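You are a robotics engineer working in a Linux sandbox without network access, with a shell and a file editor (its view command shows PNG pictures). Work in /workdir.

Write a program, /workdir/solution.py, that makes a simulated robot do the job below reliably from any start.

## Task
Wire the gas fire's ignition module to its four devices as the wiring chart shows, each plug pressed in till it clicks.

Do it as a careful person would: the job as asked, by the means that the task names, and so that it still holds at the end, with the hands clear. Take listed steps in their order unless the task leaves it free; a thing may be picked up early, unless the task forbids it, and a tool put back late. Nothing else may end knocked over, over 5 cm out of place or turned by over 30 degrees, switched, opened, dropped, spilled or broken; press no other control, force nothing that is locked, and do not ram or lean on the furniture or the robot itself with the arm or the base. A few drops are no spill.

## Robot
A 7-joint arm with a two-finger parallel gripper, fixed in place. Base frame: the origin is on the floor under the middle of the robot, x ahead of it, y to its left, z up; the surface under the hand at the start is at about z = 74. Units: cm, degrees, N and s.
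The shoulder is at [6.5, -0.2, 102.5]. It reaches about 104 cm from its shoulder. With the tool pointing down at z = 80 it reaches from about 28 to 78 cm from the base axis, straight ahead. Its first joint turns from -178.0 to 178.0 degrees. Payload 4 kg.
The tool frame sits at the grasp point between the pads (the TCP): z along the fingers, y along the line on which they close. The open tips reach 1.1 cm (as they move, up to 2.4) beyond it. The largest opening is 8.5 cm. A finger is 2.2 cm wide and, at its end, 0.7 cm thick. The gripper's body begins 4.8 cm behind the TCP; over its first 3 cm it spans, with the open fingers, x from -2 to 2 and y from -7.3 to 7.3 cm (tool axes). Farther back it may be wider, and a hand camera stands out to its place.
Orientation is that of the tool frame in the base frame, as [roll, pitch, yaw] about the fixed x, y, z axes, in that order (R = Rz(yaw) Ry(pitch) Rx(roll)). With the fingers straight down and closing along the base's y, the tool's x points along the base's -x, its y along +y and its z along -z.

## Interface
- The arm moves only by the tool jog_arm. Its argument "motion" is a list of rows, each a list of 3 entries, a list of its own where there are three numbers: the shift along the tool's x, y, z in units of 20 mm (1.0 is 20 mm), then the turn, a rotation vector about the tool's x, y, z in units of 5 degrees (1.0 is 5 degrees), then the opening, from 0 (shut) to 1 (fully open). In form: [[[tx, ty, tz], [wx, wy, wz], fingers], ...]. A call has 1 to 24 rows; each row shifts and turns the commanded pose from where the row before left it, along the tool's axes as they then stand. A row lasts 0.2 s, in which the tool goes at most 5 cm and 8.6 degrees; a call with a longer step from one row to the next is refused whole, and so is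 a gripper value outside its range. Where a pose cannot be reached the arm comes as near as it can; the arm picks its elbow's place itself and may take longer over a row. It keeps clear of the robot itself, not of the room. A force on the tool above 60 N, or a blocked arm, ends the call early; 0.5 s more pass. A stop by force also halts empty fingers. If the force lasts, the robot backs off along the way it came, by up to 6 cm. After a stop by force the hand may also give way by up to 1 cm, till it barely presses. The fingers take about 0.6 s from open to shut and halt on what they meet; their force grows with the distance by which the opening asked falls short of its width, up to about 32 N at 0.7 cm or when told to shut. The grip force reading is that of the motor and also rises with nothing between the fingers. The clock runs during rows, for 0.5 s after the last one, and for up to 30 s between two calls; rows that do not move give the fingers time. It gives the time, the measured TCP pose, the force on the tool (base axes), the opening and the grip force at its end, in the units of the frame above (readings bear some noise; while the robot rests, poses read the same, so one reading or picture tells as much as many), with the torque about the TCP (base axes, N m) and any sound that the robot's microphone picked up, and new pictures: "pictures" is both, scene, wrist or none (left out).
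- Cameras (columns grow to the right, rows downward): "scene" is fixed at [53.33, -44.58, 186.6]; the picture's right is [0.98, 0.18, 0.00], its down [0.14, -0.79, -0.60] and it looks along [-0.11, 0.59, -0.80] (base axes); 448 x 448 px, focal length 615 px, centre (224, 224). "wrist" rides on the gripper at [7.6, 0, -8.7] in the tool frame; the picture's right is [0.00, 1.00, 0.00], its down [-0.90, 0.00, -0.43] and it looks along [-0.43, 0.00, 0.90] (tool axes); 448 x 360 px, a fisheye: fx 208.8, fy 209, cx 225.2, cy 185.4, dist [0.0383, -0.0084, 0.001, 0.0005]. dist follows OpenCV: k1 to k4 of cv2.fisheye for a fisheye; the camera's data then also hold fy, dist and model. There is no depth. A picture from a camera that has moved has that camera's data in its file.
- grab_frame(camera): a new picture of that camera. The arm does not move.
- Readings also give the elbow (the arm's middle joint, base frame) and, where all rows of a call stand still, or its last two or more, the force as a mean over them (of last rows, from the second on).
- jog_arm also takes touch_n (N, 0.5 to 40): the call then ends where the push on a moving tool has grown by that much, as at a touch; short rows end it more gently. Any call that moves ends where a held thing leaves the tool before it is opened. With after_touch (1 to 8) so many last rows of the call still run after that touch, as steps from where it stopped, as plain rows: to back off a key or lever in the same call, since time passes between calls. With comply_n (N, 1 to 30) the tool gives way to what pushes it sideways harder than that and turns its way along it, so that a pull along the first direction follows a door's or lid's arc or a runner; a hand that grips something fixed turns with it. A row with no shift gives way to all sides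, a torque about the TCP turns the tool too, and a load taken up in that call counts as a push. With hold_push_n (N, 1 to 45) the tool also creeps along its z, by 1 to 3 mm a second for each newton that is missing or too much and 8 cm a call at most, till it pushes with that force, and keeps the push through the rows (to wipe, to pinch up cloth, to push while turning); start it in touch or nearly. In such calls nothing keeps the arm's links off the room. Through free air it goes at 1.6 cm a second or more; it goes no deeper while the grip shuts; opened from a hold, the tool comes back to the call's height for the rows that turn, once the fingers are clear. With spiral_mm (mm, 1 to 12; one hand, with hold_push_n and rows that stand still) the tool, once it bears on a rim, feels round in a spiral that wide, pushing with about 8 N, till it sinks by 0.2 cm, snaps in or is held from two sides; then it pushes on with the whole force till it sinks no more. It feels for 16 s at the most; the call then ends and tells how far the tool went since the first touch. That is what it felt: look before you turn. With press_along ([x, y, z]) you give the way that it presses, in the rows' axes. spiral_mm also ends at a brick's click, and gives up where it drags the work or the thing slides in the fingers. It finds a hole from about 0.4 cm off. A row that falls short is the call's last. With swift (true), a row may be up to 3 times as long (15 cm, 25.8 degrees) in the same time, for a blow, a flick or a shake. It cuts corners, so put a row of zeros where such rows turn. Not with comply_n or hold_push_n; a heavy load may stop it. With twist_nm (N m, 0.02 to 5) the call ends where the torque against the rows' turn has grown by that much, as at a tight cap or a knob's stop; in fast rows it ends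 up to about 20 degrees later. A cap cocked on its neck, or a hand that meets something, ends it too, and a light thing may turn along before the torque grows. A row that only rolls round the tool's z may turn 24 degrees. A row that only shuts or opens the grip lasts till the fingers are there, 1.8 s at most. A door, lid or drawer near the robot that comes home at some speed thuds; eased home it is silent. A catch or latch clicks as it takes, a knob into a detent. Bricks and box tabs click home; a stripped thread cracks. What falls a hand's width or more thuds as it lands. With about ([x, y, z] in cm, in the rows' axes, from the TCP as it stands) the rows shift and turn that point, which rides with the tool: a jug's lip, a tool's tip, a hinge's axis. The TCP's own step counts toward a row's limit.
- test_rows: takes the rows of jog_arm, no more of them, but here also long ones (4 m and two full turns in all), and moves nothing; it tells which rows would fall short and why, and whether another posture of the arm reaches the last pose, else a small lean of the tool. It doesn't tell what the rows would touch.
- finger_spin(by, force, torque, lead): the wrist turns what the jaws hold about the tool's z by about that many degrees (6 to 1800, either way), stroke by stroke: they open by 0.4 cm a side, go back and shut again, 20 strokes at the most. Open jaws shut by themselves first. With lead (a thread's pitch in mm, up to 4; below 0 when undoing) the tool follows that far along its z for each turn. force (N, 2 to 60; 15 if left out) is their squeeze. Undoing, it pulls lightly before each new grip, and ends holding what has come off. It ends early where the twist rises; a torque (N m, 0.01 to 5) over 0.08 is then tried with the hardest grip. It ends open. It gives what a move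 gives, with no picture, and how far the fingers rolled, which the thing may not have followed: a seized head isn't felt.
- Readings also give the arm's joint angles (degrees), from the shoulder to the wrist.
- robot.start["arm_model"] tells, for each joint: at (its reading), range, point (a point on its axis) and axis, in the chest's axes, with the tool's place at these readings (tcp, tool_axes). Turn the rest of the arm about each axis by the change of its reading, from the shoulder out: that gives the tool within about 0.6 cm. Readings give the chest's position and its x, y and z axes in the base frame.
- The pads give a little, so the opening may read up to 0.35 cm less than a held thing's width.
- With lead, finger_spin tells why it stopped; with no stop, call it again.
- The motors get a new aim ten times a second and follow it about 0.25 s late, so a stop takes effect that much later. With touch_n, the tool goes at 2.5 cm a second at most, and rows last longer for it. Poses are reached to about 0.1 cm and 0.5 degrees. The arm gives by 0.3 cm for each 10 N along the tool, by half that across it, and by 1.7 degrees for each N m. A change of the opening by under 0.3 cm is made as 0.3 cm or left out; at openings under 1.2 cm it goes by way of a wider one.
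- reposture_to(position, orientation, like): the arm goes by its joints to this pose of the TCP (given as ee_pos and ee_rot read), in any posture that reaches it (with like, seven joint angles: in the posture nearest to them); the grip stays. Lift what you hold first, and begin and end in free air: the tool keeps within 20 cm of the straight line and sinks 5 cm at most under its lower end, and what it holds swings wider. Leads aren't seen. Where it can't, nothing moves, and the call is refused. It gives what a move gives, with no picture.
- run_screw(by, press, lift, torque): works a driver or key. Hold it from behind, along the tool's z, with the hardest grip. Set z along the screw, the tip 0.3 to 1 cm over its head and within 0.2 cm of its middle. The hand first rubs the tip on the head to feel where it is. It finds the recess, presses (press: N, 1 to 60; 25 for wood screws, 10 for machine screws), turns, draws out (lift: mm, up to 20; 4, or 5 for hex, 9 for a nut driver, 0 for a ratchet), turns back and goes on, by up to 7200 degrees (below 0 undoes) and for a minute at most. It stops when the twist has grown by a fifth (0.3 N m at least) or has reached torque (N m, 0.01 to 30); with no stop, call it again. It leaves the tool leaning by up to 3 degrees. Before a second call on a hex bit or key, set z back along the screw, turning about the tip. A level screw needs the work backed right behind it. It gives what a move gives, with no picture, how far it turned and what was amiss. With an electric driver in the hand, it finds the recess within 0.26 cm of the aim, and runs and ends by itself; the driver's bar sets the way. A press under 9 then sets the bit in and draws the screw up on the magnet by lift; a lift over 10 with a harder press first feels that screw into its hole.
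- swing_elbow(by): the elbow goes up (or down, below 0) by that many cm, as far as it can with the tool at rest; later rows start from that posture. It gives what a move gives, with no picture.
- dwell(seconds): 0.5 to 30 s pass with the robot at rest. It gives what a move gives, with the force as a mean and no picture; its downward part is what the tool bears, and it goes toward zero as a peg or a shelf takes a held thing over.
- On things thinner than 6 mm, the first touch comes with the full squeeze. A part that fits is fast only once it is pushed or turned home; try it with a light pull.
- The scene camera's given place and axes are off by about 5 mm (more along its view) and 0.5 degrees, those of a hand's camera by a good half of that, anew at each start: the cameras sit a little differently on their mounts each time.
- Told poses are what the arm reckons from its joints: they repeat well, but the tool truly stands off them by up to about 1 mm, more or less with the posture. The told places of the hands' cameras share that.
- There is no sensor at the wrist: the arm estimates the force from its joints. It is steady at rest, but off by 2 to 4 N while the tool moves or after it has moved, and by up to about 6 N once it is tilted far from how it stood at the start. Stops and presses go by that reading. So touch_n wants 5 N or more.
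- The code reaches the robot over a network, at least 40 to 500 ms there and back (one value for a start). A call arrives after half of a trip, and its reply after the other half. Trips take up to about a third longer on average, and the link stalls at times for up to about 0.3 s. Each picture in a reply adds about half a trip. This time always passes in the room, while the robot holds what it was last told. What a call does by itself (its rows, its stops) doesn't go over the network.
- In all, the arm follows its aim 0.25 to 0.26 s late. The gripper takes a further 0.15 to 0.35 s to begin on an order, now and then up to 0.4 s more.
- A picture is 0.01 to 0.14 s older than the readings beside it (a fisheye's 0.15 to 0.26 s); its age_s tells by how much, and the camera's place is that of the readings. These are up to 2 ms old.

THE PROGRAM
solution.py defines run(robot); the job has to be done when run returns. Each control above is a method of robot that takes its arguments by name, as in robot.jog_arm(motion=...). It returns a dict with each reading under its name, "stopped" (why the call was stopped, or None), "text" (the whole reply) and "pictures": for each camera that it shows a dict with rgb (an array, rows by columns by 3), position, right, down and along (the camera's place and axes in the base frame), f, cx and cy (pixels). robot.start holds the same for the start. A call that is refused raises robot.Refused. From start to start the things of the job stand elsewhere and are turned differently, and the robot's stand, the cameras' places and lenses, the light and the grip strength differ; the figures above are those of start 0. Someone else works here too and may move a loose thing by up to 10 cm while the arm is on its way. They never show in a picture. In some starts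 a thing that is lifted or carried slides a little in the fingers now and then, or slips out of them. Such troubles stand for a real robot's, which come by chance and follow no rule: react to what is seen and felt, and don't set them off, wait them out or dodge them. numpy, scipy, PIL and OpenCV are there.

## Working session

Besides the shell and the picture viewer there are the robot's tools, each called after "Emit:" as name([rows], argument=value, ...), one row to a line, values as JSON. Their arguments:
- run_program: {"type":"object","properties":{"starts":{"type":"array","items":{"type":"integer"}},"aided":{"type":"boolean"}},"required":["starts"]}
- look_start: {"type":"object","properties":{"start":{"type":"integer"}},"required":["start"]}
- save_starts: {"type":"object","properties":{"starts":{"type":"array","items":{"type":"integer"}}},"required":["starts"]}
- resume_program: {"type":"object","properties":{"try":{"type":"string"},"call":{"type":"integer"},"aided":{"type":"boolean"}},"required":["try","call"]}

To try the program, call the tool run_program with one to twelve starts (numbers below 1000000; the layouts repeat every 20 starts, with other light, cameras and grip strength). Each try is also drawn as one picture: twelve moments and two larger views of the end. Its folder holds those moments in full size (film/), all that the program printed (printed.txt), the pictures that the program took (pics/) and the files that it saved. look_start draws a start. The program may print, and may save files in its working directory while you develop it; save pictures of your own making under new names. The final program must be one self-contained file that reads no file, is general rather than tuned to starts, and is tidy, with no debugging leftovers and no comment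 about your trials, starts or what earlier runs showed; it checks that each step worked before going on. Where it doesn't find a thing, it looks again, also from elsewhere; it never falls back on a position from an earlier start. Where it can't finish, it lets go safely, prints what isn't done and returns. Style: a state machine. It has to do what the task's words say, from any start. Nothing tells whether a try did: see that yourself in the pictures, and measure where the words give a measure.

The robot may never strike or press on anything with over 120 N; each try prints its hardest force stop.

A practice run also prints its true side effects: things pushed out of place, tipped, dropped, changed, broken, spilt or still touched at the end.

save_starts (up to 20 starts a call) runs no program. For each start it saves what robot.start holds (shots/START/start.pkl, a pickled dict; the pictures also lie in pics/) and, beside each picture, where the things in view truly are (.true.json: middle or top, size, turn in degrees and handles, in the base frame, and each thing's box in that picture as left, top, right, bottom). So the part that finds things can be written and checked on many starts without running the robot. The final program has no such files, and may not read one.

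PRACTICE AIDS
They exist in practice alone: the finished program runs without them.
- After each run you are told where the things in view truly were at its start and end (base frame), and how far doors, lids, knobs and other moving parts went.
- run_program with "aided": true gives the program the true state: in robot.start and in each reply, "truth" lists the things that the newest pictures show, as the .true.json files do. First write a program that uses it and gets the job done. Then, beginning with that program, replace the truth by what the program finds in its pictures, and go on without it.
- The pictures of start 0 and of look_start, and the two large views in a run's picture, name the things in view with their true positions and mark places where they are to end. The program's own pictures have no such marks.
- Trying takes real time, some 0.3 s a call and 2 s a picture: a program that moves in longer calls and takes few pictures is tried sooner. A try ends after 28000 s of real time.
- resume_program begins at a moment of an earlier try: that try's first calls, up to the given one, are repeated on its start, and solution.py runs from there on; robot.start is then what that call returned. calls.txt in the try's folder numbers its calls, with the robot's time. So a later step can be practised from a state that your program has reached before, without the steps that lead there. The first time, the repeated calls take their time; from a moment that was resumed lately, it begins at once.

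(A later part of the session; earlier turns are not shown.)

```bash
cd /workdir && cat src/b_vision.py
```

```text
# ---------------------------------------------------------------- pictures

class View:
    """A picture with its camera; mount corrects the camera's told place and axes."""

    def __init__(self, picture, mount=np.zeros(6)):
        told = np.array([picture["right"], picture["down"], picture["along"]], float)
        self.picture = picture
        self.rgb = np.asarray(picture["rgb"])
        self.position = np.asarray(picture["position"], float) + mount[:3] @ told
        self.axes = Rotation.from_rotvec(mount[3:]).as_matrix() @ told
        self.focal = np.array([picture["f"], picture.get("fy", picture["f"])])
        self.middle = np.array([picture["cx"], picture["cy"]]) - 0.5
        self.dist = picture.get("dist")
        self._masks = None

    def _stretch(self, angle):
        return np.polyval([*self.dist[::-1], 1.0], angle * angle)

    def project(self, points):
        q = (points - self.position) @ self.axes.T
        if self.dist is None:
            return self.middle + self.focal * q[..., :2] / np.maximum(q[..., 2:], 1e-6)
        radius = np.hypot(q[..., 0], q[..., 1]) + 1e-9
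        angle = np.arctan2(radius, q[..., 2])
        scale = angle * self._stretch(angle) / radius
        return self.middle + self.focal * q[..., :2] * scale[..., None]

    def rays(self, pixels):
        xy = (pixels - self.middle) / self.focal
        if self.dist is None:
            return unit(np.dstack([xy[None], np.ones((1, len(xy)))])[0]) @ self.axes
        radius = np.linalg.norm(xy, axis=-1, keepdims=True) + 1e-9
        angle = radius
        for _ in range(6):
            angle = radius / self._stretch(angle)
        return np.concatenate([xy / radius * np.sin(angle), np.cos(angle)], -1) @ self.axes

    def sample(self, image, points, smooth=cv2.INTER_LINEAR):
        """The image's values at a two-dimensional array of points."""
        pixels = self.project(points).astype(np.float32)
        return cv2.remap(image, pixels[..., 0], pixels[..., 1], smooth)

    def shows(self, points):
        """Which points fall into the picture, clear of the open fingers."""
        pixels = self.project(points)
        x, y = pixels[..., 0], pixels[..., 1]
        rows, columns = self.rgb.shape[:2]
        inside = (x > 3) & (x < columns - 4) & (y > 3) & (y < rows - 4)
        if self.dist is None:
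            return inside
        across, down = np.abs(x - self.middle[0]), y - self.middle[1]
        clear = (down < 28) | ((across < 60) & (down < 116)) | ((across > 118) & (down < 70))
        return inside & clear & (np.hypot(across, down) < 212)

    def mask(self, colour):
        """How much of each pixel has a lead's colour, from 0 to 1."""
        if self._masks is None:
            image = self.rgb.astype(np.float32)
            top, spread = image.max(2), np.ptp(image, axis=2)
            pale = (top > 60) & (top < 245) & (spread < 0.3 * top)
            if pale.sum() > 500:
                tint = np.median(image[pale] / top[pale, None], axis=0)
                image = image * (tint.max() / tint)
            r, g, b = image.transpose(2, 0, 1)
            top = image.max(2) + 8
            warmth = (g - b) / (np.abs(r - b) + 4)

            def ramp(value, low, high):
                return np.clip((value - low) / (high - low), 0, 1).astype(np.float32)

            self._masks = {
                "red": ramp((r - np.maximum(g, b)) / top, 0.1, 0.48) * ramp(warmth, 0.27, 0.17),
                "yellow": ramp((np.minimum(r, g) - b) / top, 0.1, 0.46) * ramp(warmth, 0.52, 0.62)
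                * ramp(warmth, 1.2, 1.05),
                "blue": ramp((b - r) / top, 0.16, 0.55) * ramp((b - g) / top, 0.04, 0.12),
                "green": ramp((g - r) / top, 0.1, 0.42) * ramp((g - b) / top, 0.02, 0.08)}
        return self._masks[colour]

    def cover(self, colour, points, radius):
        """The share of that colour within a radius (cm) of each point."""
        sums = cv2.integral(self.mask(colour))
        pixels = self.project(points) + 0.5
        half = np.maximum(radius * self.focal[0] / np.linalg.norm(points - self.position, axis=-1), 0.6)
        x0, x1, y0, y1 = (np.clip(np.rint(pixels[..., k] + sign * half), 0, sums.shape[1 - k] - 1)
                          .astype(int) for k in (0, 1) for sign in (-1, 1))
        total = sums[y1, x1] - sums[y0, x1] - sums[y1, x0] + sums[y0, x0]
        return total / np.maximum((x1 - x0) * (y1 - y0), 1)


def agreed_cover(views, colour, points, radius):
    """The cover that the views of each point agree on, and their number; a few may be blocked."""
    shown = np.array([view.shows(points) for view in views])
    covers = np.sort(np.where(shown, [view.cover(colour, points, radius) for view in views], 1.0), axis=0)
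    count = shown.sum(0)
    return np.take_along_axis(covers, np.maximum(count - 1, 0)[None] // 3, 0)[0] * (count > 0), count


def open_views(views, colour, place):
    """The views in which nothing hides a plug at that place."""
    return [view for view in views if view.shows(place) and view.cover(colour, place, 0.55) > 0.5]


def grid(*ranges):
    return np.stack(np.meshgrid(*ranges, indexing="ij"), -1)


# ---------------------------------------------------------------- the board

class Board:
    """The board's frame and the fixed things round it."""

    def __init__(self, x, y, table, azimuth):
        self.origin = np.array([x, y, table])
        self.azimuth = azimuth
        self.axes = np.array([level(azimuth), level(azimuth + 90.0), UP])

    def world(self, local):
        return self.origin + np.asarray(local, float) @ self.axes

    def local(self, points):
        return (points - self.origin) @ self.axes.T

    def socket(self, index):
        return self.world([0.0, SOCKET_V[index], SOCKET_H])

    def sockets(self):
        return np.array([self.socket(k) for k in range(len(SOCKET_V))])

    def distance(self, points, filled=()):
        """From points to the board's parts, the plugs in it, the chart and the table's ends."""
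        plugs = [[[-0.9, SOCKET_V[k] - 0.9, 0], [0.9, SOCKET_V[k] + 0.9, SOCKET_H + 4.3]] for k in filled]
        q = self.local(points)
        least = np.minimum(CHART_U + CHART_LEAN * q[..., 2] - q[..., 0], 60.0 - np.abs(q[..., 1]))
        for low, high in [*BOARD_PARTS, *np.array(plugs)]:
            outside = np.maximum(low - q, q - high)
            gap = np.linalg.norm(np.maximum(outside, 0), axis=-1) + np.minimum(outside.max(-1), 0)
            least = np.minimum(least, gap)
        return least

    def hand_clearance(self, pose, filled, balls=HAND):
        centres = hand_centres(pose, balls)
        gap = np.minimum(self.distance(centres, filled), centres[..., 2] - self.origin[2] + 0.5)
        return (gap - balls[:, 3]).min(-1)


def hand_centres(pose, balls=HAND):
    return np.asarray(pose.p)[..., None, :] + balls[:, :3] @ np.swapaxes(pose.axes, -1, -2)


def ring_response(grey, step):
    """High where a dark dot has white all round it; step is the size of a pixel."""
    grey = cv2.GaussianBlur(grey, (0, 0), 0.1 / step)
    around = [cv2.warpAffine(grey, np.float32([[1, 0, x], [0, 1, y]]), grey.shape[::-1])
              for x, y, _ in level(np.arange(0.0, 360.0, 45.0)) * 0.6 / step]
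    return np.clip(np.min(around, axis=0) - grey, 0, 50)


def find_board(view):
    """The board whose row of sockets best explains the rings in a picture, or None."""
    step, corner = 0.15, np.array([-30.0, -80.0])
    points = grid(np.arange(corner[0], 90, step), np.arange(corner[1], 80, step), [TABLE_Z + SOCKET_H])[:, :, 0]
    response = ring_response(view.sample(view.rgb, points, cv2.INTER_CUBIC).min(2).astype(np.float32), step)
    blurred = cv2.GaussianBlur(response, (0, 0), 1.5)
    cells = np.argwhere((blurred == cv2.dilate(blurred, np.ones((9, 9)))) & (response > 12))
    cells = cells[np.argsort(-blurred[tuple(cells.T)])[:200]]
    dots, strength = corner + cells * step, response[tuple(cells.T)]
    spans = np.linalg.norm(dots[:, None] - dots, axis=-1)
    best, board = 0.0, None
    for half in SOCKET_V[:3]:
        for i, j in np.argwhere(np.triu(np.abs(spans - 2 * half) < 0.3 + 0.04 * half)):
            middle, left = (dots[i] + dots[j]) / 2, (dots[i] - dots[j]) / (2 * half)
            misses = np.linalg.norm((middle + np.outer(SOCKET_V, left))[:, None] - dots, axis=-1)
            hit = misses.min(1) < 0.55
            score = strength[misses.argmin(1)][hit].sum()
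            if hit.sum() >= 6 and score > best:
                away = np.array([left[1], -left[0]])
                best, board = score, Board(*middle, TABLE_Z, heading(away * np.sign(away @ middle)))
    return board


def find_ring(view, guess, reach):
    """The pixel of the socket's middle within reach of a guess, or None."""
    step = 0.04
    offsets = np.arange(-int((reach + 1) / step), int((reach + 1) / step) + 1) * step
    points = guess + grid(offsets, offsets, [0.0])[:, :, 0]
    if not view.shows(points[::10, ::10]).all() or unit(guess - view.position)[2] > -0.6:
        return None
    grey = view.sample(view.rgb, points, cv2.INTER_CUBIC).mean(2).astype(np.float32)
    radius = np.linalg.norm(grid(np.arange(-21, 22), np.arange(-21, 22)), axis=-1) * step
    core = np.clip((0.36 - radius) / step + 0.5, 0, 1)
    ring = np.clip((0.16 - np.abs(radius - 0.64)) / step + 0.5, 0, 1)
    match = cv2.filter2D(grey, -1, (ring / ring.sum() - core / core.sum()).astype(np.float32))
    likely = (ring_response(grey, step) > 18) & (np.linalg.norm(points - guess, axis=-1) < reach)
    i, j = np.unravel_index(np.argmax(match * likely), match.shape)
    if not likely[i, j] or match[i, j] < match[i - 1:i + 2, j - 1:j + 2].max():
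        return None
    fine = [(after - before) / (2 * (2 * match[i, j] - after - before) + 1e-9)
            for before, after in ((match[i - 1, j], match[i + 1, j]), (match[i, j - 1], match[i, j + 1]))]
    return view.project(points[i, j] + step * np.array([*fine, 0.0]))


def calibrate(pictures, board):
    """Fits the board and the hand camera's mount to the sockets in several pictures."""
    x = np.array([*board.origin, board.azimuth, *np.zeros(6)])
    for reach in (1.2, 0.5):
        seen = [(n, k, find_ring(View(picture, x[4:]), socket, reach))
                for n, picture in enumerate(pictures) for k, socket in enumerate(Board(*x[:4]).sockets())]
        seen = [entry for entry in seen if entry[2] is not None]
        if len(seen) < 14 or len({n for n, _, _ in seen}) < 3:
            return None

        def errors(x):
            sockets, sway = Board(*x[:4]).sockets(), x[10:].reshape(-1, 3)
            pixels = [View(picture, x[4:10]).project(sockets + shift) for picture, shift in zip(pictures, sway)]
            return np.concatenate([*((pixels[n][k] - pixel) / 0.2 for n, k, pixel in seen),
                                   (x[2:3] - TABLE_Z) / 0.02, x[4:7] / 0.3, x[7:10] / 0.006, x[10:] / 0.04])

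        fit = least_squares(errors, np.r_[x, np.zeros(3 * len(pictures))], loss="soft_l1", x_scale="jac")
        x = fit.x[:10]
    if np.median(np.abs(fit.fun[:2 * len(seen)])) > 2:
        return None
    return Board(*x[:4]), x[4:]


# ---------------------------------------------------------------- the plugs

class Plug(namedtuple("Plug", "colour centre axes match")):
    """A plug's body. The columns of axes: towards the pin, to the side, to the top."""

    @property
    def direction(self):
        return self.axes[:, 0]

    @property
    def dip(self):
        return np.degrees(np.arcsin(np.clip(-self.direction[2], -1, 1)))

    def along(self, distance):
        return self.centre + np.multiply.outer(distance, self.direction)

    def reversed(self):
        return self._replace(axes=self.axes * [-1, -1, 1])


def plug_axes(azimuth, dip, roll=0.0):
    return Rotation.from_euler("ZYX", [azimuth, dip, roll], degrees=True).as_matrix()


class Patch:
    """The pixels of one view round a plug, to compare with the outline of its model."""
    CORNERS = grid([-1, 1], [-1, 1], [-1, 1]).reshape(-1, 3) * (BODY_HALF - 0.08)

    def __init__(self, view, plug, margin):
        self.eye = view.position
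        self.range = np.linalg.norm(plug.centre - self.eye)
        sight = (plug.centre - self.eye) / self.range
        side = unit(np.cross(sight, view.axes[1]))
        self.basis = np.array([side, np.cross(sight, side), sight])
        self.pixel = self.range / view.focal[0]
        span = np.arange(-int(5 / self.pixel), int(5 / self.pixel) + 1)
        pixels = np.rint(view.project(plug.centre)).astype(int) + grid(span, span).reshape(-1, 2)
        pixels = pixels[((pixels >= 0) & (pixels < view.rgb.shape[1::-1])).all(1)]
        self.xy = self.flat(self.eye + view.rays(pixels))
        near = self.gaps(plug.centre, plug.axes)[0] < margin
        self.xy = self.xy[near]
        self.seen = view.mask(plug.colour)[pixels[near, 1], pixels[near, 0]]
        others = sum(view.mask(colour) for colour in COLOURS if colour != plug.colour)
        self.weight = 1 - np.minimum(others[pixels[near, 1], pixels[near, 0]], 1) * (self.seen < 0.5)

    def flat(self, points):
        q = (points - self.eye) @ self.basis.T
        return q[..., :2] * self.range / q[..., 2:]

    def rod(self, start, end, radii):
        a, b = self.flat(np.array([start, end]))
        share = np.clip((self.xy - a) @ (b - a) / ((b - a) @ (b - a) + 1e-9), 0, 1)
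        return np.linalg.norm(self.xy - a - np.outer(share, b - a), axis=1) - np.interp(share, (0, 1), radii)

    def gaps(self, centre, axes):
        """Each pixel's distance from the coloured outline, and from that of the body alone."""
        corners = self.flat(centre + self.CORNERS @ axes.T)
        hull = corners[cv2.convexHull(corners.astype(np.float32), returnPoints=False)[:, 0]]
        edges = np.roll(hull, -1, axis=0) - hull
        normals = unit(edges[:, ::-1] * [1, -1])
        body = (self.xy @ normals.T - (hull * normals).sum(1)).max(1) - 0.08
        root, tip, back, end = (centre + s * axes[:, 0] for s in
                                (BODY_HALF[0] + 0.15, PIN_TIP - 0.25, -BODY_HALF[0], SLEEVE_END - 0.3))
        whole = np.minimum(body, self.rod(back, end, (0.44, 0.22)))
        if (self.eye - root) @ axes[:, 0] > 0:
            whole = np.maximum(whole, -self.rod(root, tip, (0.2, 0.2)))
        return whole, body

    def errors(self, centre, axes):
        drawn = 0.5 - 0.5 * np.tanh(self.gaps(centre, axes)[0] / (0.9 * self.pixel))
        return (drawn - self.seen) * self.weight

    def match(self, centre, axes):
        """1 where the body is coloured and its surroundings are not, 0 where they look alike."""
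        whole, body = self.gaps(centre, axes)
        inner = (body < -0.5 * self.pixel) * self.weight
        outer = (whole > 0.7 * self.pixel) & (body < 0.3 + self.pixel)
        return inner @ self.seen / max(inner.sum(), 1) - outer @ self.seen / max(outer.sum(), 1)


def fit_plug(views, guess, shift=(1.0, 1.0, 1.0), turn=(25.0, 20.0, 30.0), margin=0.9):
    """Moves a guess onto the pictures; shift and turn say how far it may be off, in its own axes.

    Returns the plug and its misfit."""
    patches = [Patch(view, guess, margin) for view in views]
    leeway = np.r_[shift, np.radians(turn)]

    def placed(x):
        x = x * leeway
        return guess.centre + guess.axes @ x[:3], guess.axes @ Rotation.from_rotvec(x[3:]).as_matrix()

    def errors(x):
        return np.concatenate([*(patch.errors(*placed(x)) for patch in patches), 0.6 * x])

    fit = least_squares(errors, np.full(6, 0.01), diff_step=None, max_nfev=30, ftol=1e-4, method="lm")
    centre, axes = placed(fit.x)
    return Plug(guess.colour, centre, axes, min(patch.match(centre, axes) for patch in patches)), fit.cost


def plug_at(views, colour, place):
    """The plug of that colour near a place, however it lies."""
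    turns = grid(np.arange(0.0, 360.0, 10.0), np.arange(-20.0, 91.0, 10.0)).reshape(-1, 2)
    directions = level(turns[:, 0]) * np.cos(np.radians(turns[:, 1:])) - UP * np.sin(np.radians(turns[:, 1:]))
    stations = np.array([-3.2, -2.2, -1.1, 0.0, 1.1, 2.3])
    guesses = []
    for slide in (-0.6, 0.0, 0.6):
        points = place + (stations + slide)[:, None, None] * directions
        thin = np.mean([view.cover(colour, points, 0.2) for view in views], axis=0)
        thick = np.mean([view.cover(colour, points, 0.6) for view in views], axis=0)
        scores = np.array([0.7, 0.7, 0, 0, 0, -1.2]) @ thin + np.array([0, -0.5, 1, 1, 1, 0]) @ thick
        guesses += [(score, place + slide * direction, turn, direction)
                    for score, direction, turn in zip(scores, directions, turns)]
    guesses.sort(key=lambda guess: -guess[0])
    other = next(guess for guess in guesses if guess[3] @ guesses[0][3] < 0.5)
    fits = [fit_plug(views, Plug(colour, centre, plug_axes(*turn, roll), 0.0))[0]
            for _, centre, turn, _ in (guesses[0], other) for roll in (0.0, 40.0)]
    patches = [Patch(view, fits[0], 2.5) for view in views]
    return min(fits, key=lambda plug: sum((patch.errors(plug.centre, plug.axes) ** 2).sum() for patch in patches))


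def find_plugs(views, board, colour, filled):
    """The loose plugs of one colour that at least two views show."""
    local = grid(np.arange(-12, 40, 0.6), np.arange(-54, 54, 0.6), np.arange(0.65, 8, 0.6)).reshape(-1, 3)
    points = board.world(local)
    first = np.max([view.cover(colour, points, 0.55) * view.shows(points) for view in views], axis=0)
    points = points[first > 0.6]
    score, count = agreed_cover(views, colour, points, 0.55)
    score[(count < 2) | (board.distance(points, filled) < 0.2) & (board.local(points)[:, 0] < 10)] = 0
    plugs = []
    for _ in range(5):
        if not score.size or score.max() < 0.6:
            break
        near = np.linalg.norm(points - points[score.argmax()], axis=1) < 2.2
        weight = np.where(near, np.maximum(score - 0.55, 0), 0) ** 2
        place = weight @ points / weight.sum()
        score[near] = 0
        if len(open_views(views, colour, place)) < 2:
            continue
        plug = plug_at(open_views(views, colour, place), colour, place)
        known = [other.centre for other in plugs] + [board.socket(k) + FACE_FRONT * UP for k in filled]
        if plug.match > 0.55 and all(np.linalg.norm(plug.centre - centre) > 1.2 for centre in known):
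            plugs.append(plug)
    return sorted(plugs, key=lambda plug: -plug.match)[:2]


def top_face(view, plug):
    """Where a held plug's top face begins and ends, and how far its nose is off to the side.

    All three are measured from the given plug's middle. None if no plug is seen there."""
    step = 0.04
    along, across = np.arange(-4.0, 6.0, step), np.arange(-1.2, 1.21, step)
    points = plug.centre + grid(along, across, [BODY_HALF[2]])[:, :, 0] @ plug.axes.T
    coloured = view.sample(view.mask(plug.colour), points)
    filled = coloured[:, np.abs(across) < 0.45].mean(1)
    span = int(0.3 / step)
    drop = np.convolve(filled, np.r_[-np.ones(span), np.ones(span)] / span, "same")
    body = np.convolve(filled, np.r_[np.zeros(5 * span), np.ones(5 * span)] / (5 * span), "same")
    edges = np.where((along > -0.5) & (along < 5.5) & (body > 0.35), drop, 0)
    if edges.max() < 0.25:
        return None
    front = peak(edges, 0.7)
    nose = coloured[int(front - 0.6 / step):int(front - 0.15 / step)].mean(0)
    window = np.convolve(nose, np.ones(int(2 * BODY_HALF[1] / step)), "same")
    nose = nose * (np.abs(across - across[window.argmax()]) < BODY_HALF[1] + 0.2)
    shade = np.log(view.sample(view.rgb.astype(np.float32), points)[:, np.abs(across) < 0.4].mean(1) + 8)
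    change = np.linalg.norm(np.gradient(shade, axis=0), axis=1)[::-1]
    front = along[0] + step * (front - 0.5)
    rear = along[-1] - step * peak(change * (np.abs(front - along[::-1] - 2.75) < 0.65), 0.55)
    return np.array([front, rear, nose @ across / nose.sum()])


def lead_at_pin(view, plug):
    """Whether a lead shows round a held plug's pin, where the plug would come down on it."""
    zone = grid(np.arange(1.0, 2.7, 0.08), np.arange(-1.1, 1.11, 0.08), [BODY_HALF[2]])[:, :, 0]
    coloured = sum(view.sample(view.mask(colour), plug.centre + zone @ plug.axes.T) for colour in COLOURS)
    beside = (zone[..., 0] > FACE_FRONT + 0.25) | (np.abs(zone[..., 1]) > BODY_HALF[1] + 0.27)
    return np.mean(coloured[beside] > 0.5) > 0.025


def peak(values, share):
    """The middle of the first hump that reaches that share of the highest one."""
    first = np.argmax(values >= share * values.max())
    last = first + np.argmax(values[first:] < share * values.max())
    return np.average(np.arange(first, last), weights=values[first:last] - 0.99 * share * values.max())


def trace_lead(views, board, colour, start, direction, end=None):
    """Follows a lead from a plug's sleeve, a centimetre at a step, keeping the likeliest courses.

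    end is the sleeve of its other plug, if that is known. Returns the course and how well it is seen."""
    images = [np.minimum(cv2.GaussianBlur(cv2.dilate(view.mask(colour), np.ones((2, 2))), (0, 0), 1.0) / 0.5, 1)
              for view in views]
    bends = np.array([(0.0, 0.0)] + [(bend, side) for bend, count in ((8, 6), (17, 10), (30, 12))
                                     for side in np.arange(count) * 360.0 / count])
    fan = level(bends[:, 1]) * np.sin(np.radians(bends[:, :1])) + UP * np.cos(np.radians(bends[:, :1]))
    courses, directions, scores = start[None, None], direction[None], np.zeros(1)
    for left in range(LEAD_LENGTH - 1, -1, -1):
        first = unit(np.cross(directions, [0.36, 0.48, 0.8]) + 1e-6)
        turned = fan @ np.stack([first, np.cross(directions, first), directions], 1)
        points = courses[:, -1:] + turned
        seen = np.sort([view.sample(image, points) * view.shows(points) for view, image in zip(views, images)], axis=0)
        missed = sum(view.shows(points) for view in views) - seen.sum(0)
        gain = (seen[-2] + 0.5 * seen[:-2].sum(0)) / 1.5 - 0.2 * missed - 0.3 * (bends[:, 0] / 30) ** 2
        local = board.local(points)
        gain -= 2.0 * np.maximum(0.05 - local[..., 2], 0) * (local[..., 0] > TABLE_EDGE_U)
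        if end is not None:
            gain -= np.maximum(np.linalg.norm(points - end, axis=-1) - left - 1.0, 0)
        total = (scores[:, None] + gain).ravel()
        order = np.argsort(-total)
        cells = np.rint(np.concatenate([points / 0.35, turned / 0.45], -1)).reshape(-1, 6)[order]
        keep = order[np.sort(np.unique(cells @ 311.0 ** np.arange(6), return_index=True)[1])[:500]]
        courses = np.concatenate([courses[keep // len(bends)], points.reshape(-1, 1, 3)[keep]], 1)
        directions, scores = turned.reshape(-1, 3)[keep], total[keep]
    return courses[0], scores[0] / LEAD_LENGTH


def unbroken(views, colour, course, k):
    """How well a lead shows all along its course near a point; little where another lies over it."""
    along = unit(np.gradient(course, axis=0)[k])
    points = course[k] + grid(np.arange(-1.2, 1.21, 0.1), np.arange(-0.6, 0.61, 0.1)) @ [along, np.cross(UP, along)]
    return np.mean([view.sample(view.mask(colour), points).max(1).min()
                    for view in views if view.shows(course[k])] or [0.0])
```

```bash
cd /workdir && cat src/d_plan.py
```

```text
# ---------------------------------------------------------------- planning

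Pick = namedtuple("Pick", "pose opening cost")
Seat = namedtuple("Seat", "place azimuth straight cost")
# flip: the hand takes the plug the other way round. aside: it only puts the plug down again.
Route = namedtuple("Route", "socket plug start flip aside seats cost")
Fetch = namedtuple("Fetch", "socket pick way cost")


class Grip(namedtuple("Grip", "centre angle")):
    """A plug in the jaws: its middle in the tool frame, and its angle from the fingers."""

    @property
    def axes(self):
        return plug_axes(0.0, self.angle - 90.0, 180.0)

    @property
    def tip(self):
        return self.centre + PIN_TIP * self.axes[:, 0]

    @property
    def reserve(self):
        """How far the plug's front stands out beyond the pads."""
        return (self.centre - [PAD_HALF, 0, PAD_TIP]) @ self.axes[:, 0] + BODY_HALF[0]

    def plug(self, colour, arm):
        return Plug(colour, arm.position + arm.axes @ self.centre, arm.axes @ self.axes, 0.0)

    def lying(self, place, azimuth):
        return Pose.placing(self.centre, place, azimuth, 90.0 - self.angle)

    def standing(self, place, azimuth):
        return Pose.placing(self.tip, place, azimuth, -self.angle)


def lowest_corner(tilt):
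    return np.array([-PAD_HALF * np.sign(tilt), 0.0, PAD_TIP])


def pad_pose(place, azimuth, tilt, lift=0.2):
    """The pads round a plug that lies flat at a place, their lowest corner lift over its underside.

    As the hand leans back, that corner stays where it is."""
    height = lift - BODY_HALF[2] + PAD_HALF * abs(np.sin(np.radians(tilt)))
    ahead = PAD_HALF * np.cos(np.radians(max(tilt, 0.0))) - 0.7
    return Pose.placing([0, 0, PAD_TIP], place + height * UP + ahead * level(azimuth), azimuth, tilt)


USUAL_GRIP = Grip(-pad_pose(np.zeros(3), 0.0, GRIP_TILT).p @ tool_axes(0.0, GRIP_TILT), 90.0 - GRIP_TILT)


class Scene:
    """What lies about, as one round of pictures shows it."""

    def __init__(self, views, board, filled, leans):
        self.views, self.board, self.leans = views, board, leans
        self.filled = {socket: colour for socket, colour in filled.items() if self.stands_in(socket, colour)}
        loose = [colour for colour in COLOURS if list(self.filled.values()).count(colour) < 2]
        self.plugs = [plug for colour in loose for plug in find_plugs(views, board, colour, self.filled)]
        self.wired = {colour: self.trace(colour) for colour in COLOURS if colour in self.filled.values()}
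        self._loops = {}
        for colour in COLOURS:
            points = np.vstack([[board.origin + 99 * UP], *(v for k, v in self.wired.items() if k != colour)])
            self._loops[colour] = cKDTree(points[points[:, 2] > board.origin[2] + 1.2])

    def stands_in(self, socket, colour):
        """Whether a plug of that colour stands in the socket."""
        points = self.board.socket(socket) + np.outer([0.7, 1.5, 2.3], UP)
        covers = [view.cover(colour, points, 0.35).mean() for view in self.views if view.shows(points).all()]
        return len(covers) < 2 or sorted(covers)[-2] > 0.25

    def trace(self, colour):
        """The course of a lead, from a plugged-in end if it has one; None if no end is seen."""
        ends = [(self.board.socket(k) + 4.0 * UP, UP) for k in self.filled if self.filled[k] == colour]
        ends += [(plug.along(SLEEVE_END), -plug.direction) for plug in self.plugs if plug.colour == colour]
        if len(ends) < 2:
            return trace_lead(self.views, self.board, colour, *ends[0])[0] if ends else None
        forth, forth_score = trace_lead(self.views, self.board, colour, *ends[0], ends[1][0])
        back, back_score = trace_lead(self.views, self.board, colour, *ends[1], ends[0][0])
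        return forth if forth_score > back_score else back[::-1]

    def untwisted(self, socket):
        """The lean at a socket that leaves its lead without twist: the mirror image of the other end's."""
        mate = next(sum(row) - socket for row in CHART_ROWS if socket in row)
        if mate in self.filled:
            return 2 * self.board.azimuth - self.leans[mate]
        return self.board.azimuth + 120.0 * np.sign(SOCKET_V[socket] - SOCKET_V[mate])

    def cable(self, points, colours=COLOURS):
        """How surely a lead passes through each point."""
        return np.max([agreed_cover(self.views, colour, points, 0.2)[0] for colour in colours], axis=0)

    def loop_gaps(self, pose, colour):
        """From each ball of the hand to the plugged-in leads of the other colours."""
        gaps = self._loops[colour].query(hand_centres(pose, LOADED_HAND), distance_upper_bound=10.0)[0]
        return np.minimum(gaps, 10.0) - LOADED_HAND[:, 3]

    def sweep(self, arm, way, colour, count=12):
        """The least room and slack along a way, and how far the hand would drag another lead."""
        room = slack = np.inf
        caught = dragged = 0.0
        before = hand_centres(way[0], LOADED_HAND)
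        for pose in (a.towards(b, (k + 1) / count) for a, b in zip(way, way[1:]) for k in range(count)):
            centres = hand_centres(pose, LOADED_HAND)
            room = np.minimum(room, self.board.hand_clearance(pose, self.filled, LOADED_HAND))
            slack = np.minimum(slack, arm.slack(pose))
            caught = np.maximum(caught, np.clip((0.5 - self.loop_gaps(pose, colour)) / 1.5, 0, 1) ** 2)
            dragged = dragged + caught * np.linalg.norm(centres - before, axis=-1)
            before = centres
        return room, slack, dragged.max(-1)

    def others(self, plug):
        return [other for other in self.plugs if np.linalg.norm(other.centre - plug.centre) > 0.8]

    def plug_gap(self, points, apart_from):
        """From points to the nearest other loose plug."""
        spines = [plug.along(np.linspace(-1.8, 1.8, 5)) for plug in self.others(apart_from)]
        if not spines:
            return np.full(points.shape[:-1], 99.0)
        return np.linalg.norm(points[..., None, :] - np.concatenate(spines), axis=-1).min(-1) - 0.75

    def other_end(self, plug):
        """Where a plug's lead comes from, and whether it is plugged in there."""
        for socket, colour in self.filled.items():
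            if colour == plug.colour:
                return self.board.socket(socket), True
        return next((other.centre for other in self.others(plug) if other.colour == plug.colour),
                    plug.along(-15.0)), False


def shunned(places, earlier, radius):
    """A cost for places near those at which earlier attempts failed."""
    return sum(2.5 * np.exp(-(np.linalg.norm(places - place, axis=-1) / radius) ** 2) for place in earlier)


def plan_picks(scene, arm, plug):
    """Ways to take a plug from above, the best first."""
    board, picks = scene.board, []
    table = board.origin[2]
    azimuth = arm.unwound(heading(plug.direction), plug.centre)
    spin = Rotation.from_rotvec(np.radians(plug.dip) * level(azimuth + 90.0))
    for tilt in (0.0, -12.0, 12.0, -25.0, 25.0, -40.0):
        if not -26 < tilt + plug.dip < GRIP_TILT + 3:
            continue
        for opening, slide, lift in grid([3.0, 2.3], [0.0, -0.5, -1.0], [0.22, 0.55]).reshape(-1, 3):
            flat = pad_pose(np.zeros(3), azimuth, tilt + plug.dip, lift)
            pose = Pose(plug.along(slide) + spin.apply(flat.p), azimuth, tilt)
            pose = pose.shifted(max(table + 0.2 - pose.point(lowest_corner(tilt))[2], 0) * UP)
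            across = np.linspace(0.85, opening / 2 + 0.75, 5)
            tips = pose.p + grid(np.linspace(-PAD_HALF, PAD_HALF, 5), np.r_[across, -across],
                                 [PAD_TIP]).reshape(-1, 3) @ pose.axes.T
            room = min(board.hand_clearance(pose, scene.filled), board.distance(tips, scene.filled).min() + 0.5)
            slack = min(arm.slack(pose), arm.slack(pose.shifted(4 * UP)))
            if room < 0.5 or slack < 2:
                continue
            under = tips * [1, 1, 0] + (table + 0.2) * UP
            cables = np.mean((scene.cable(under) > 0.5) & (tips[:, 2] < table + 0.5))
            loops = np.maximum(-scene.loop_gaps(pose.shifted(np.outer([0, 3, 6], UP)), plug.colour).min(1), 0).mean()
            cost = (abs(tilt) / 25 + max(-tilt - plug.dip, 0) / 20 + abs(slide) + 3 * (lift - 0.22) + (3.0 - opening) + 15 * cables + loops
                    + 12 * max(0.2 - scene.plug_gap(tips, plug).min(), 0) + 3 * max(1.5 - room, 0)
                    + 0.3 * max(15 - slack, 0))
            picks.append(Pick(pose, opening, cost))
    return sorted(picks, key=lambda pick: pick.cost)


def plan_leans(scene, arm, socket, colour, grip, straight):
    """Azimuths in which the hand could press a plug into a socket, and what each costs.

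    straight is the azimuth, whole turns counted, at which the lead would leave without a bend."""
    place = scene.board.socket(socket)
    azimuth = arm.bearing(place) + np.arange(-165.0, 166.0, 7.5)
    pose = grip.standing(place - UP, azimuth)
    slack = np.minimum(arm.slack(pose), arm.slack(pose.shifted(8 * UP)))
    room = scene.board.hand_clearance(pose, scene.filled)
    crowd = np.maximum(1.0 - scene.loop_gaps(pose, colour), 0).sum(1)
    cost = 0.25 * np.maximum(15 - slack, 0) + 2 * np.maximum(1.5 - room, 0) + 0.3 * crowd
    cost += (wrap(azimuth - scene.untwisted(socket)) / 70) ** 2
    cost[(slack < 3) | (room < 0.3)] = np.inf
    bend = np.abs(azimuth - np.asarray(straight)[..., None])
    return azimuth, cost + (bend / 90) ** 2 + (np.maximum(bend - 55, 0) / 35) ** 2


def towed(end, towards, length):
    """Where the loose end of a lead comes to lie when its other end is drawn to a place."""
    span = (end - towards) * [1, 1, 0]
    distance = np.linalg.norm(span, axis=-1, keepdims=True) + 1e-6
    return end - span * np.maximum(1 - length / distance, 0)


def plan_seats(scene, arm, plug, start, flip, socket, earlier):
    """Clear spots of the table, and headings, at which the hand can lean back; the best first.

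    start is the pose in which the plug is taken, with the hand turned by flip from its heading.
    The plug must neither be turned nor be led round its other end so that the lead winds."""
    board = scene.board
    source, tethered = scene.other_end(plug)
    options = grid(np.arange(10.0, 28.1, 1.5), np.arange(-36.0, 36.1, 2.0), np.arange(0.0, 360.0, 15.0)).reshape(-1, 3)
    place = board.world(np.c_[options[:, :2], np.full(len(options), BODY_HALF[2])])
    azimuth = arm.unwound(board.azimuth + options[:, 2], place)
    tilts = np.linspace(0.0 if flip else start.tilt + plug.dip, GRIP_TILT, 3)
    slack = np.min([arm.slack(pad_pose(place + lift * UP, azimuth, tilt)) for tilt in tilts for lift in (0, 6)], axis=0)
    moved, onward = (np.linalg.norm(place - other, axis=1) for other in (plug.centre, board.socket(socket)))
    wound = azimuth - arm.bearing(place)
    keep = (slack > 6) & (np.maximum(np.abs(wound), np.abs(wound + flip)) < 155) & ((moved < 12) | (onward < 27))
    if tethered:
        keep &= np.linalg.norm(place - 5.0 * level(azimuth) - source, axis=1) < TETHER - 2
    place, azimuth, slack, moved, onward = (values[keep] for values in (place, azimuth, slack, moved, onward))
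    poses = [pad_pose(place, azimuth + flip, tilts[0]), *(pad_pose(place, azimuth, tilt) for tilt in tilts[1:])]
    room = np.min([board.hand_clearance(pose, scene.filled) for pose in poses], axis=0)
    loops = np.min([scene.loop_gaps(pose, plug.colour).min(1) for pose in poses], axis=0)
    foot = grid(np.arange(-3.6, 3.7, 0.6), np.arange(-1.8, 1.9, 0.6)).reshape(-1, 2)
    foot = (place[:, None] + foot[:, :1] * level(azimuth)[:, None]
            + foot[:, 1:] * level(azimuth + 90.0)[:, None] - 0.45 * UP)
    own = (scene.cable(foot, [plug.colour]) > 0.35) & (np.linalg.norm(foot - plug.along(-1.5), axis=-1) > 6.0)
    clutter = (scene.cable(foot, [c for c in COLOURS if c != plug.colour]) > 0.35).sum(1) + 0.5 * own.sum(1)
    bend = wrap(start.azimuth - flip - heading(plug.centre - source))
    swing = wrap(heading(place - source) - heading(plug.centre - source))
    straight = start.azimuth - flip - bend + swing
    stranded = 0.0
    if not tethered:
        source = towed(source, place, LEAD_LENGTH + 2)
        stranded = np.maximum(5.5 - board.distance(towed(source, board.socket(socket), LEAD_LENGTH - 3)), 0)
    later_swing = wrap(heading(board.socket(socket) - source) - heading(place - source))
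    at_socket = straight + later_swing
    leans, lean_cost = plan_leans(scene, arm, socket, plug.colour, USUAL_GRIP, at_socket)
    cost = (2.0 * np.minimum(clutter, 5) + 4 * np.maximum(1.5 - scene.plug_gap(foot, plug).min(1), 0)
            + 0.04 * moved + 0.08 * np.maximum(onward - 19, 0) + shunned(place, earlier, 4.0)
            + ((azimuth - straight - 0.7 * bend) / 50) ** 2 + (swing / 110) ** 2
            + (np.maximum(np.abs(swing + later_swing) - (100 if tethered else 70), 0) / 35) ** 2
            + 0.3 * np.maximum(9 - np.linalg.norm(place - source, axis=1), 0)
            + 0.15 * np.maximum(20 - slack, 0) + np.maximum(2.0 - room, 0) + 1.5 * np.maximum(2.0 - loops, 0)
            + 0.2 * np.maximum(14 - board.local(place)[:, 0], 0) + 0.8 * stranded
            + (lean_cost + np.abs(leans - azimuth[:, None]) / 200).min(1))
    cost[room < 0.8] = np.inf
    return [Seat(place[k], azimuth[k] + flip, at_socket[k], cost[k])
            for k in np.argsort(cost)[:40] if np.isfinite(cost[k])]


def plan_routes(scene, arm, socket, colour, earlier):
    """Ways from the table to a socket, for each plug of its colour and each winding of the wrist.

    Where the wrist cannot turn as the lead needs it, the plug is first turned with the hand reversed."""
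    for plug, flip in ((plug, flip) for plug in scene.plugs if plug.colour == colour for flip in (0, -180, 180)):
        picks = plan_picks(scene, arm, plug.reversed() if flip else plug)
        for turns in (-360.0, 0.0, 360.0) if picks else ():
            start = picks[0].pose._replace(azimuth=picks[0].pose.azimuth + turns)
            wound = start.azimuth - arm.bearing(start.p)
            if abs(wound) > 168 or (flip and abs(wound - flip) < 140):
                continue
            seats = plan_seats(scene, arm, plug, start, flip, socket, earlier)
            if seats:
                far = np.linalg.norm(plug.centre - scene.board.socket(socket))
                cost = (picks[0].cost + seats[0].cost + max(abs(wound) - 150, 0) / 8 + 0.03 * far
                        + 2.0 * bool(flip) + shunned(start.point(CAMERA), earlier, 2.0))
                yield Route(socket, plug, start, flip, bool(flip), seats, cost)


def plan_clearings(scene, arm, socket, colour):
    """Ways to swing aside a loose plug whose lead lies over the half-wired lead of that colour."""
    board, under = scene.board, scene.wired[colour]
    for plug in (plug for plug in scene.plugs if plug.colour not in scene.wired):
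        course = scene.trace(plug.colour)
        course = min(course, course[::-1], key=lambda points: np.linalg.norm(points[0] - plug.centre))
        course = np.vstack([plug.along(np.arange(2.0, -2.0, -1.0)), course])
        gaps = np.linalg.norm(course[:18, None, :2] - under[:, :2], axis=-1)
        k, j = np.unravel_index(gaps.argmin(), gaps.shape)
        lead = unbroken(scene.views, plug.colour, course, k) - unbroken(scene.views, colour, under, j)
        if gaps[k, j] > 0.75 or lead < 0.15:
            continue
        flip = 180 * (plug.direction @ level(arm.bearing(plug.centre)) < 0)
        for pick in plan_picks(scene, arm, plug.reversed() if flip else plug)[:1]:
            shifts = grid(np.arange(-9.0, 9.1, 1.5), np.arange(-9.0, 9.1, 1.5), [0.0]).reshape(-1, 3)
            moved = course[:k + 6] + shifts[:, None] * np.linspace(1.0, 0.5, k + 6)[:, None]
            place = (plug.centre + shifts) * [1, 1, 0] + (board.origin[2] + BODY_HALF[2]) * UP
            swing = wrap(heading(place - course[k + 12]) - heading(plug.centre - course[k + 12]))
            poses = pad_pose(place, pick.pose.azimuth + swing, 0.0)
            gap = np.linalg.norm(moved[:, :, None, :2] - np.vstack([under, course[k + 18:]])[:, :2], axis=-1).min((1, 2))
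            gap = np.minimum(gap, scene.plug_gap(moved[:, :5], plug).min(1) + 1.0)
            cost = (np.linalg.norm(shifts, axis=1) / 6 + np.abs(swing) / 60 + np.maximum(4.0 - gap, 0)
                    + 0.3 * np.maximum(15 - board.local(place)[:, 0], 0))
            fits = (gap > 1.5) & (board.hand_clearance(poses, scene.filled) > 0.8) & (arm.slack(poses) > 6)
            seats = [Seat(place[n], poses.azimuth[n], None, cost[n]) for n in np.argsort(cost) if fits[n]]
            if seats:
                yield Route(socket, plug, pick.pose, flip, True, seats[:40], pick.cost + seats[0].cost)


def plan_crossing(scene, arm, start, end, colour, least=3.0):
    """The two poses between which the hand crosses from start to end, over parts and leads."""
    heights = np.maximum(end.p[2] + np.array([0.0, 3.0, 6.5, 10.0, 14.0]) + least, start.p[2] + 1.0)
    way = [pose.shifted(np.outer(heights - pose.p[2], UP)) for pose in (start, end)]
    room, slack, dragged = scene.sweep(arm, way, colour, 24)
    cost = 0.08 * heights + 0.3 * dragged + 3 * np.maximum(1.5 - room, 0) + 0.3 * np.maximum(5 - slack, 0)
    return [pose._replace(p=pose.p[cost.argmin()]) for pose in way]


def plan_carries(scene, arm, route, grip, straight, earlier):
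    """Ways on which the hand stands a plug up and brings it over its socket, the best first."""
    board, colour, now = scene.board, route.plug.colour, arm.pose
    place = board.socket(route.socket)
    leans, lean_cost = plan_leans(scene, arm, route.socket, colour, grip, straight)
    lean_cost += np.abs(leans - now.azimuth) / 200
    entries = np.array([out * level(board.azimuth + side) + height * UP
                        for out, sides in ((0, (0,)), (7, (-70, -35, 0, 35, 70)), (13, (-35, 0, 35)))
                        for side in sides for height in (2.5, 5.5, 9.0, 12.5)])
    index, entry, lift = grid(np.argsort(lean_cost)[:10], np.arange(len(entries)), [4, 9, 14]).reshape(-1, 3).T
    lean, entry = leans[index], place + entries[entry]
    raised = (0.8 * now.point(grip.tip) + 0.2 * entry) * [1, 1, 0] + np.outer(board.origin[2] + lift, UP)
    way = [Pose.placing(grip.tip, raised, 0.8 * now.azimuth + 0.2 * lean, np.full(len(lean), 30.0)),
           *(grip.standing(tip, lean)._replace(tilt=np.full(len(lean), -grip.angle)) for tip in (entry, place + 1.5 * UP))]
    lifted = now.shifted(3 * UP)
    room, slack, dragged = scene.sweep(arm, [lifted, *way], colour)
    length = sum(np.linalg.norm(b.p - a.p, axis=-1) for a, b in zip([lifted, *way], way))
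    cost = (lean_cost[index] + 0.3 * dragged + 0.03 * length + 1.5 * np.maximum(1.5 - room, 0)
            + 0.3 * np.maximum(8 - slack, 0) + shunned(way[1].point(CAMERA), earlier, 4.0))
    source, tethered = scene.other_end(route.plug)
    for pose in (way[0], way[0].towards(way[1], 0.5), way[1]) if tethered else ():
        sleeve = pose.point(grip.centre + SLEEVE_END * grip.axes[:, 0])
        cost += np.maximum(lead_needed(source, sleeve, -pose.axes @ grip.axes[:, 0]) - LEAD_LENGTH + 5, 0) ** 2 / 2
    cost[(room < 0.3) | (slack < 2)] = np.inf
    return [[lifted, *(Pose(*(field[k] for field in pose)) for pose in way)]
            for k in np.argsort(cost)[:120] if np.isfinite(cost[k])]


def lead_needed(socket, place, leaving):
    """The length of lead from the plug in a socket to a place which it leaves in some direction."""
    chord = place - socket - 4.0 * UP
    bends = np.arccos(np.clip([unit(chord)[..., 2], -(unit(chord) * leaving).sum(-1)], -1, 1))
    return np.linalg.norm(chord, axis=-1) + 2.5 * (bends - np.sin(bends)).sum(0)


def plan_landing(scene, arm, colour, root, pose, sense, back):
    """The way on which a lead, held back cm from its loose plug, is laid out on the table, and its cost.

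    root is where the lead comes from; sense tells whether the hand, now at pose, faces the plug."""
    board, tail = scene.board, min(back + 2.5, 15.0)
    lift = min(back + 9.0, 19.0)
    span = np.sqrt(max((LEAD_LENGTH - back - 4) ** 2 - (lift - 7.5) ** 2, 100))
    sides = np.arange(-50.0, 51.0, 10.0)
    azimuth = board.azimuth + sides

    def out(distance, height):
        return root * [1, 1, 0] + distance * level(azimuth) + (board.origin[2] + height) * UP

    facing = arm.unwound(azimuth + 90.0 * (1 - sense), out(15.0, 0.0))
    over, down = (Pose(place, facing, 0.0 * sides) for place in (
        out(min(span, 20 - 0.35 * tail), lift), out(min(span, max(20 - 0.8 * tail, 13)), 2.5 + 0.3 * tail)))
    strip = np.stack([out(distance, 0.2) for distance in np.arange(15.0, 24.0, 0.5)], 1)
    cost = (np.abs(sides) / 40 + np.abs(facing - pose.azimuth) / 90
            + (scene.cable(strip, [c for c in COLOURS if c != colour]) > 0.35).sum(1)
            + 3 * np.maximum(1.5 - board.hand_clearance(down, scene.filled, LOADED_HAND), 0)
            + np.maximum(1.0 - scene.loop_gaps(down, colour).min(1), 0)
            + 0.3 * np.maximum(25 - arm.slack(down._replace(p=out(22.0, 6.0))), 0)
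            + 0.3 * np.maximum(8 - arm.slack(over), 0))
    over, down = (Pose(*(field[cost.argmin()] for field in poses)) for poses in (over, down))
    return [*plan_crossing(scene, arm, pose, over, colour, 0.0), down], cost.min()


def plan_fetches(scene, arm, socket, colour, earlier):
    """Ways to take a lead by its cable and lay its loose plug out on the clear table."""
    board = scene.board
    tethered = colour in scene.wired
    course = scene.wired[colour] if tethered else scene.trace(colour)
    if course is None:
        return
    for back in range(2, 18) if tethered else range(2, LEAD_LENGTH - 1, 2):
        here, onward = course[-1 - back], unit(course[-back] - course[-2 - back])
        root = course[0] if tethered else board.world([0, np.clip(board.local(here)[1], -15, 15), 0])
        for sense in (1, -1) if scene.cable(here[None], [colour])[0] > 0.1 else ():
            hold = Plug(colour, here, plug_axes(heading(sense * onward), -sense * np.degrees(np.arcsin(onward[2]))), 1.0)
            for pick in plan_picks(scene, arm, hold)[:1]:
                way, cost = plan_landing(scene, arm, colour, root, pick.pose, sense, back if tethered else 4)
                yield Fetch(socket, pick, way, pick.cost + cost + 0.4 * back * tethered
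                            + shunned(pick.pose.p, earlier, 2.0))
```

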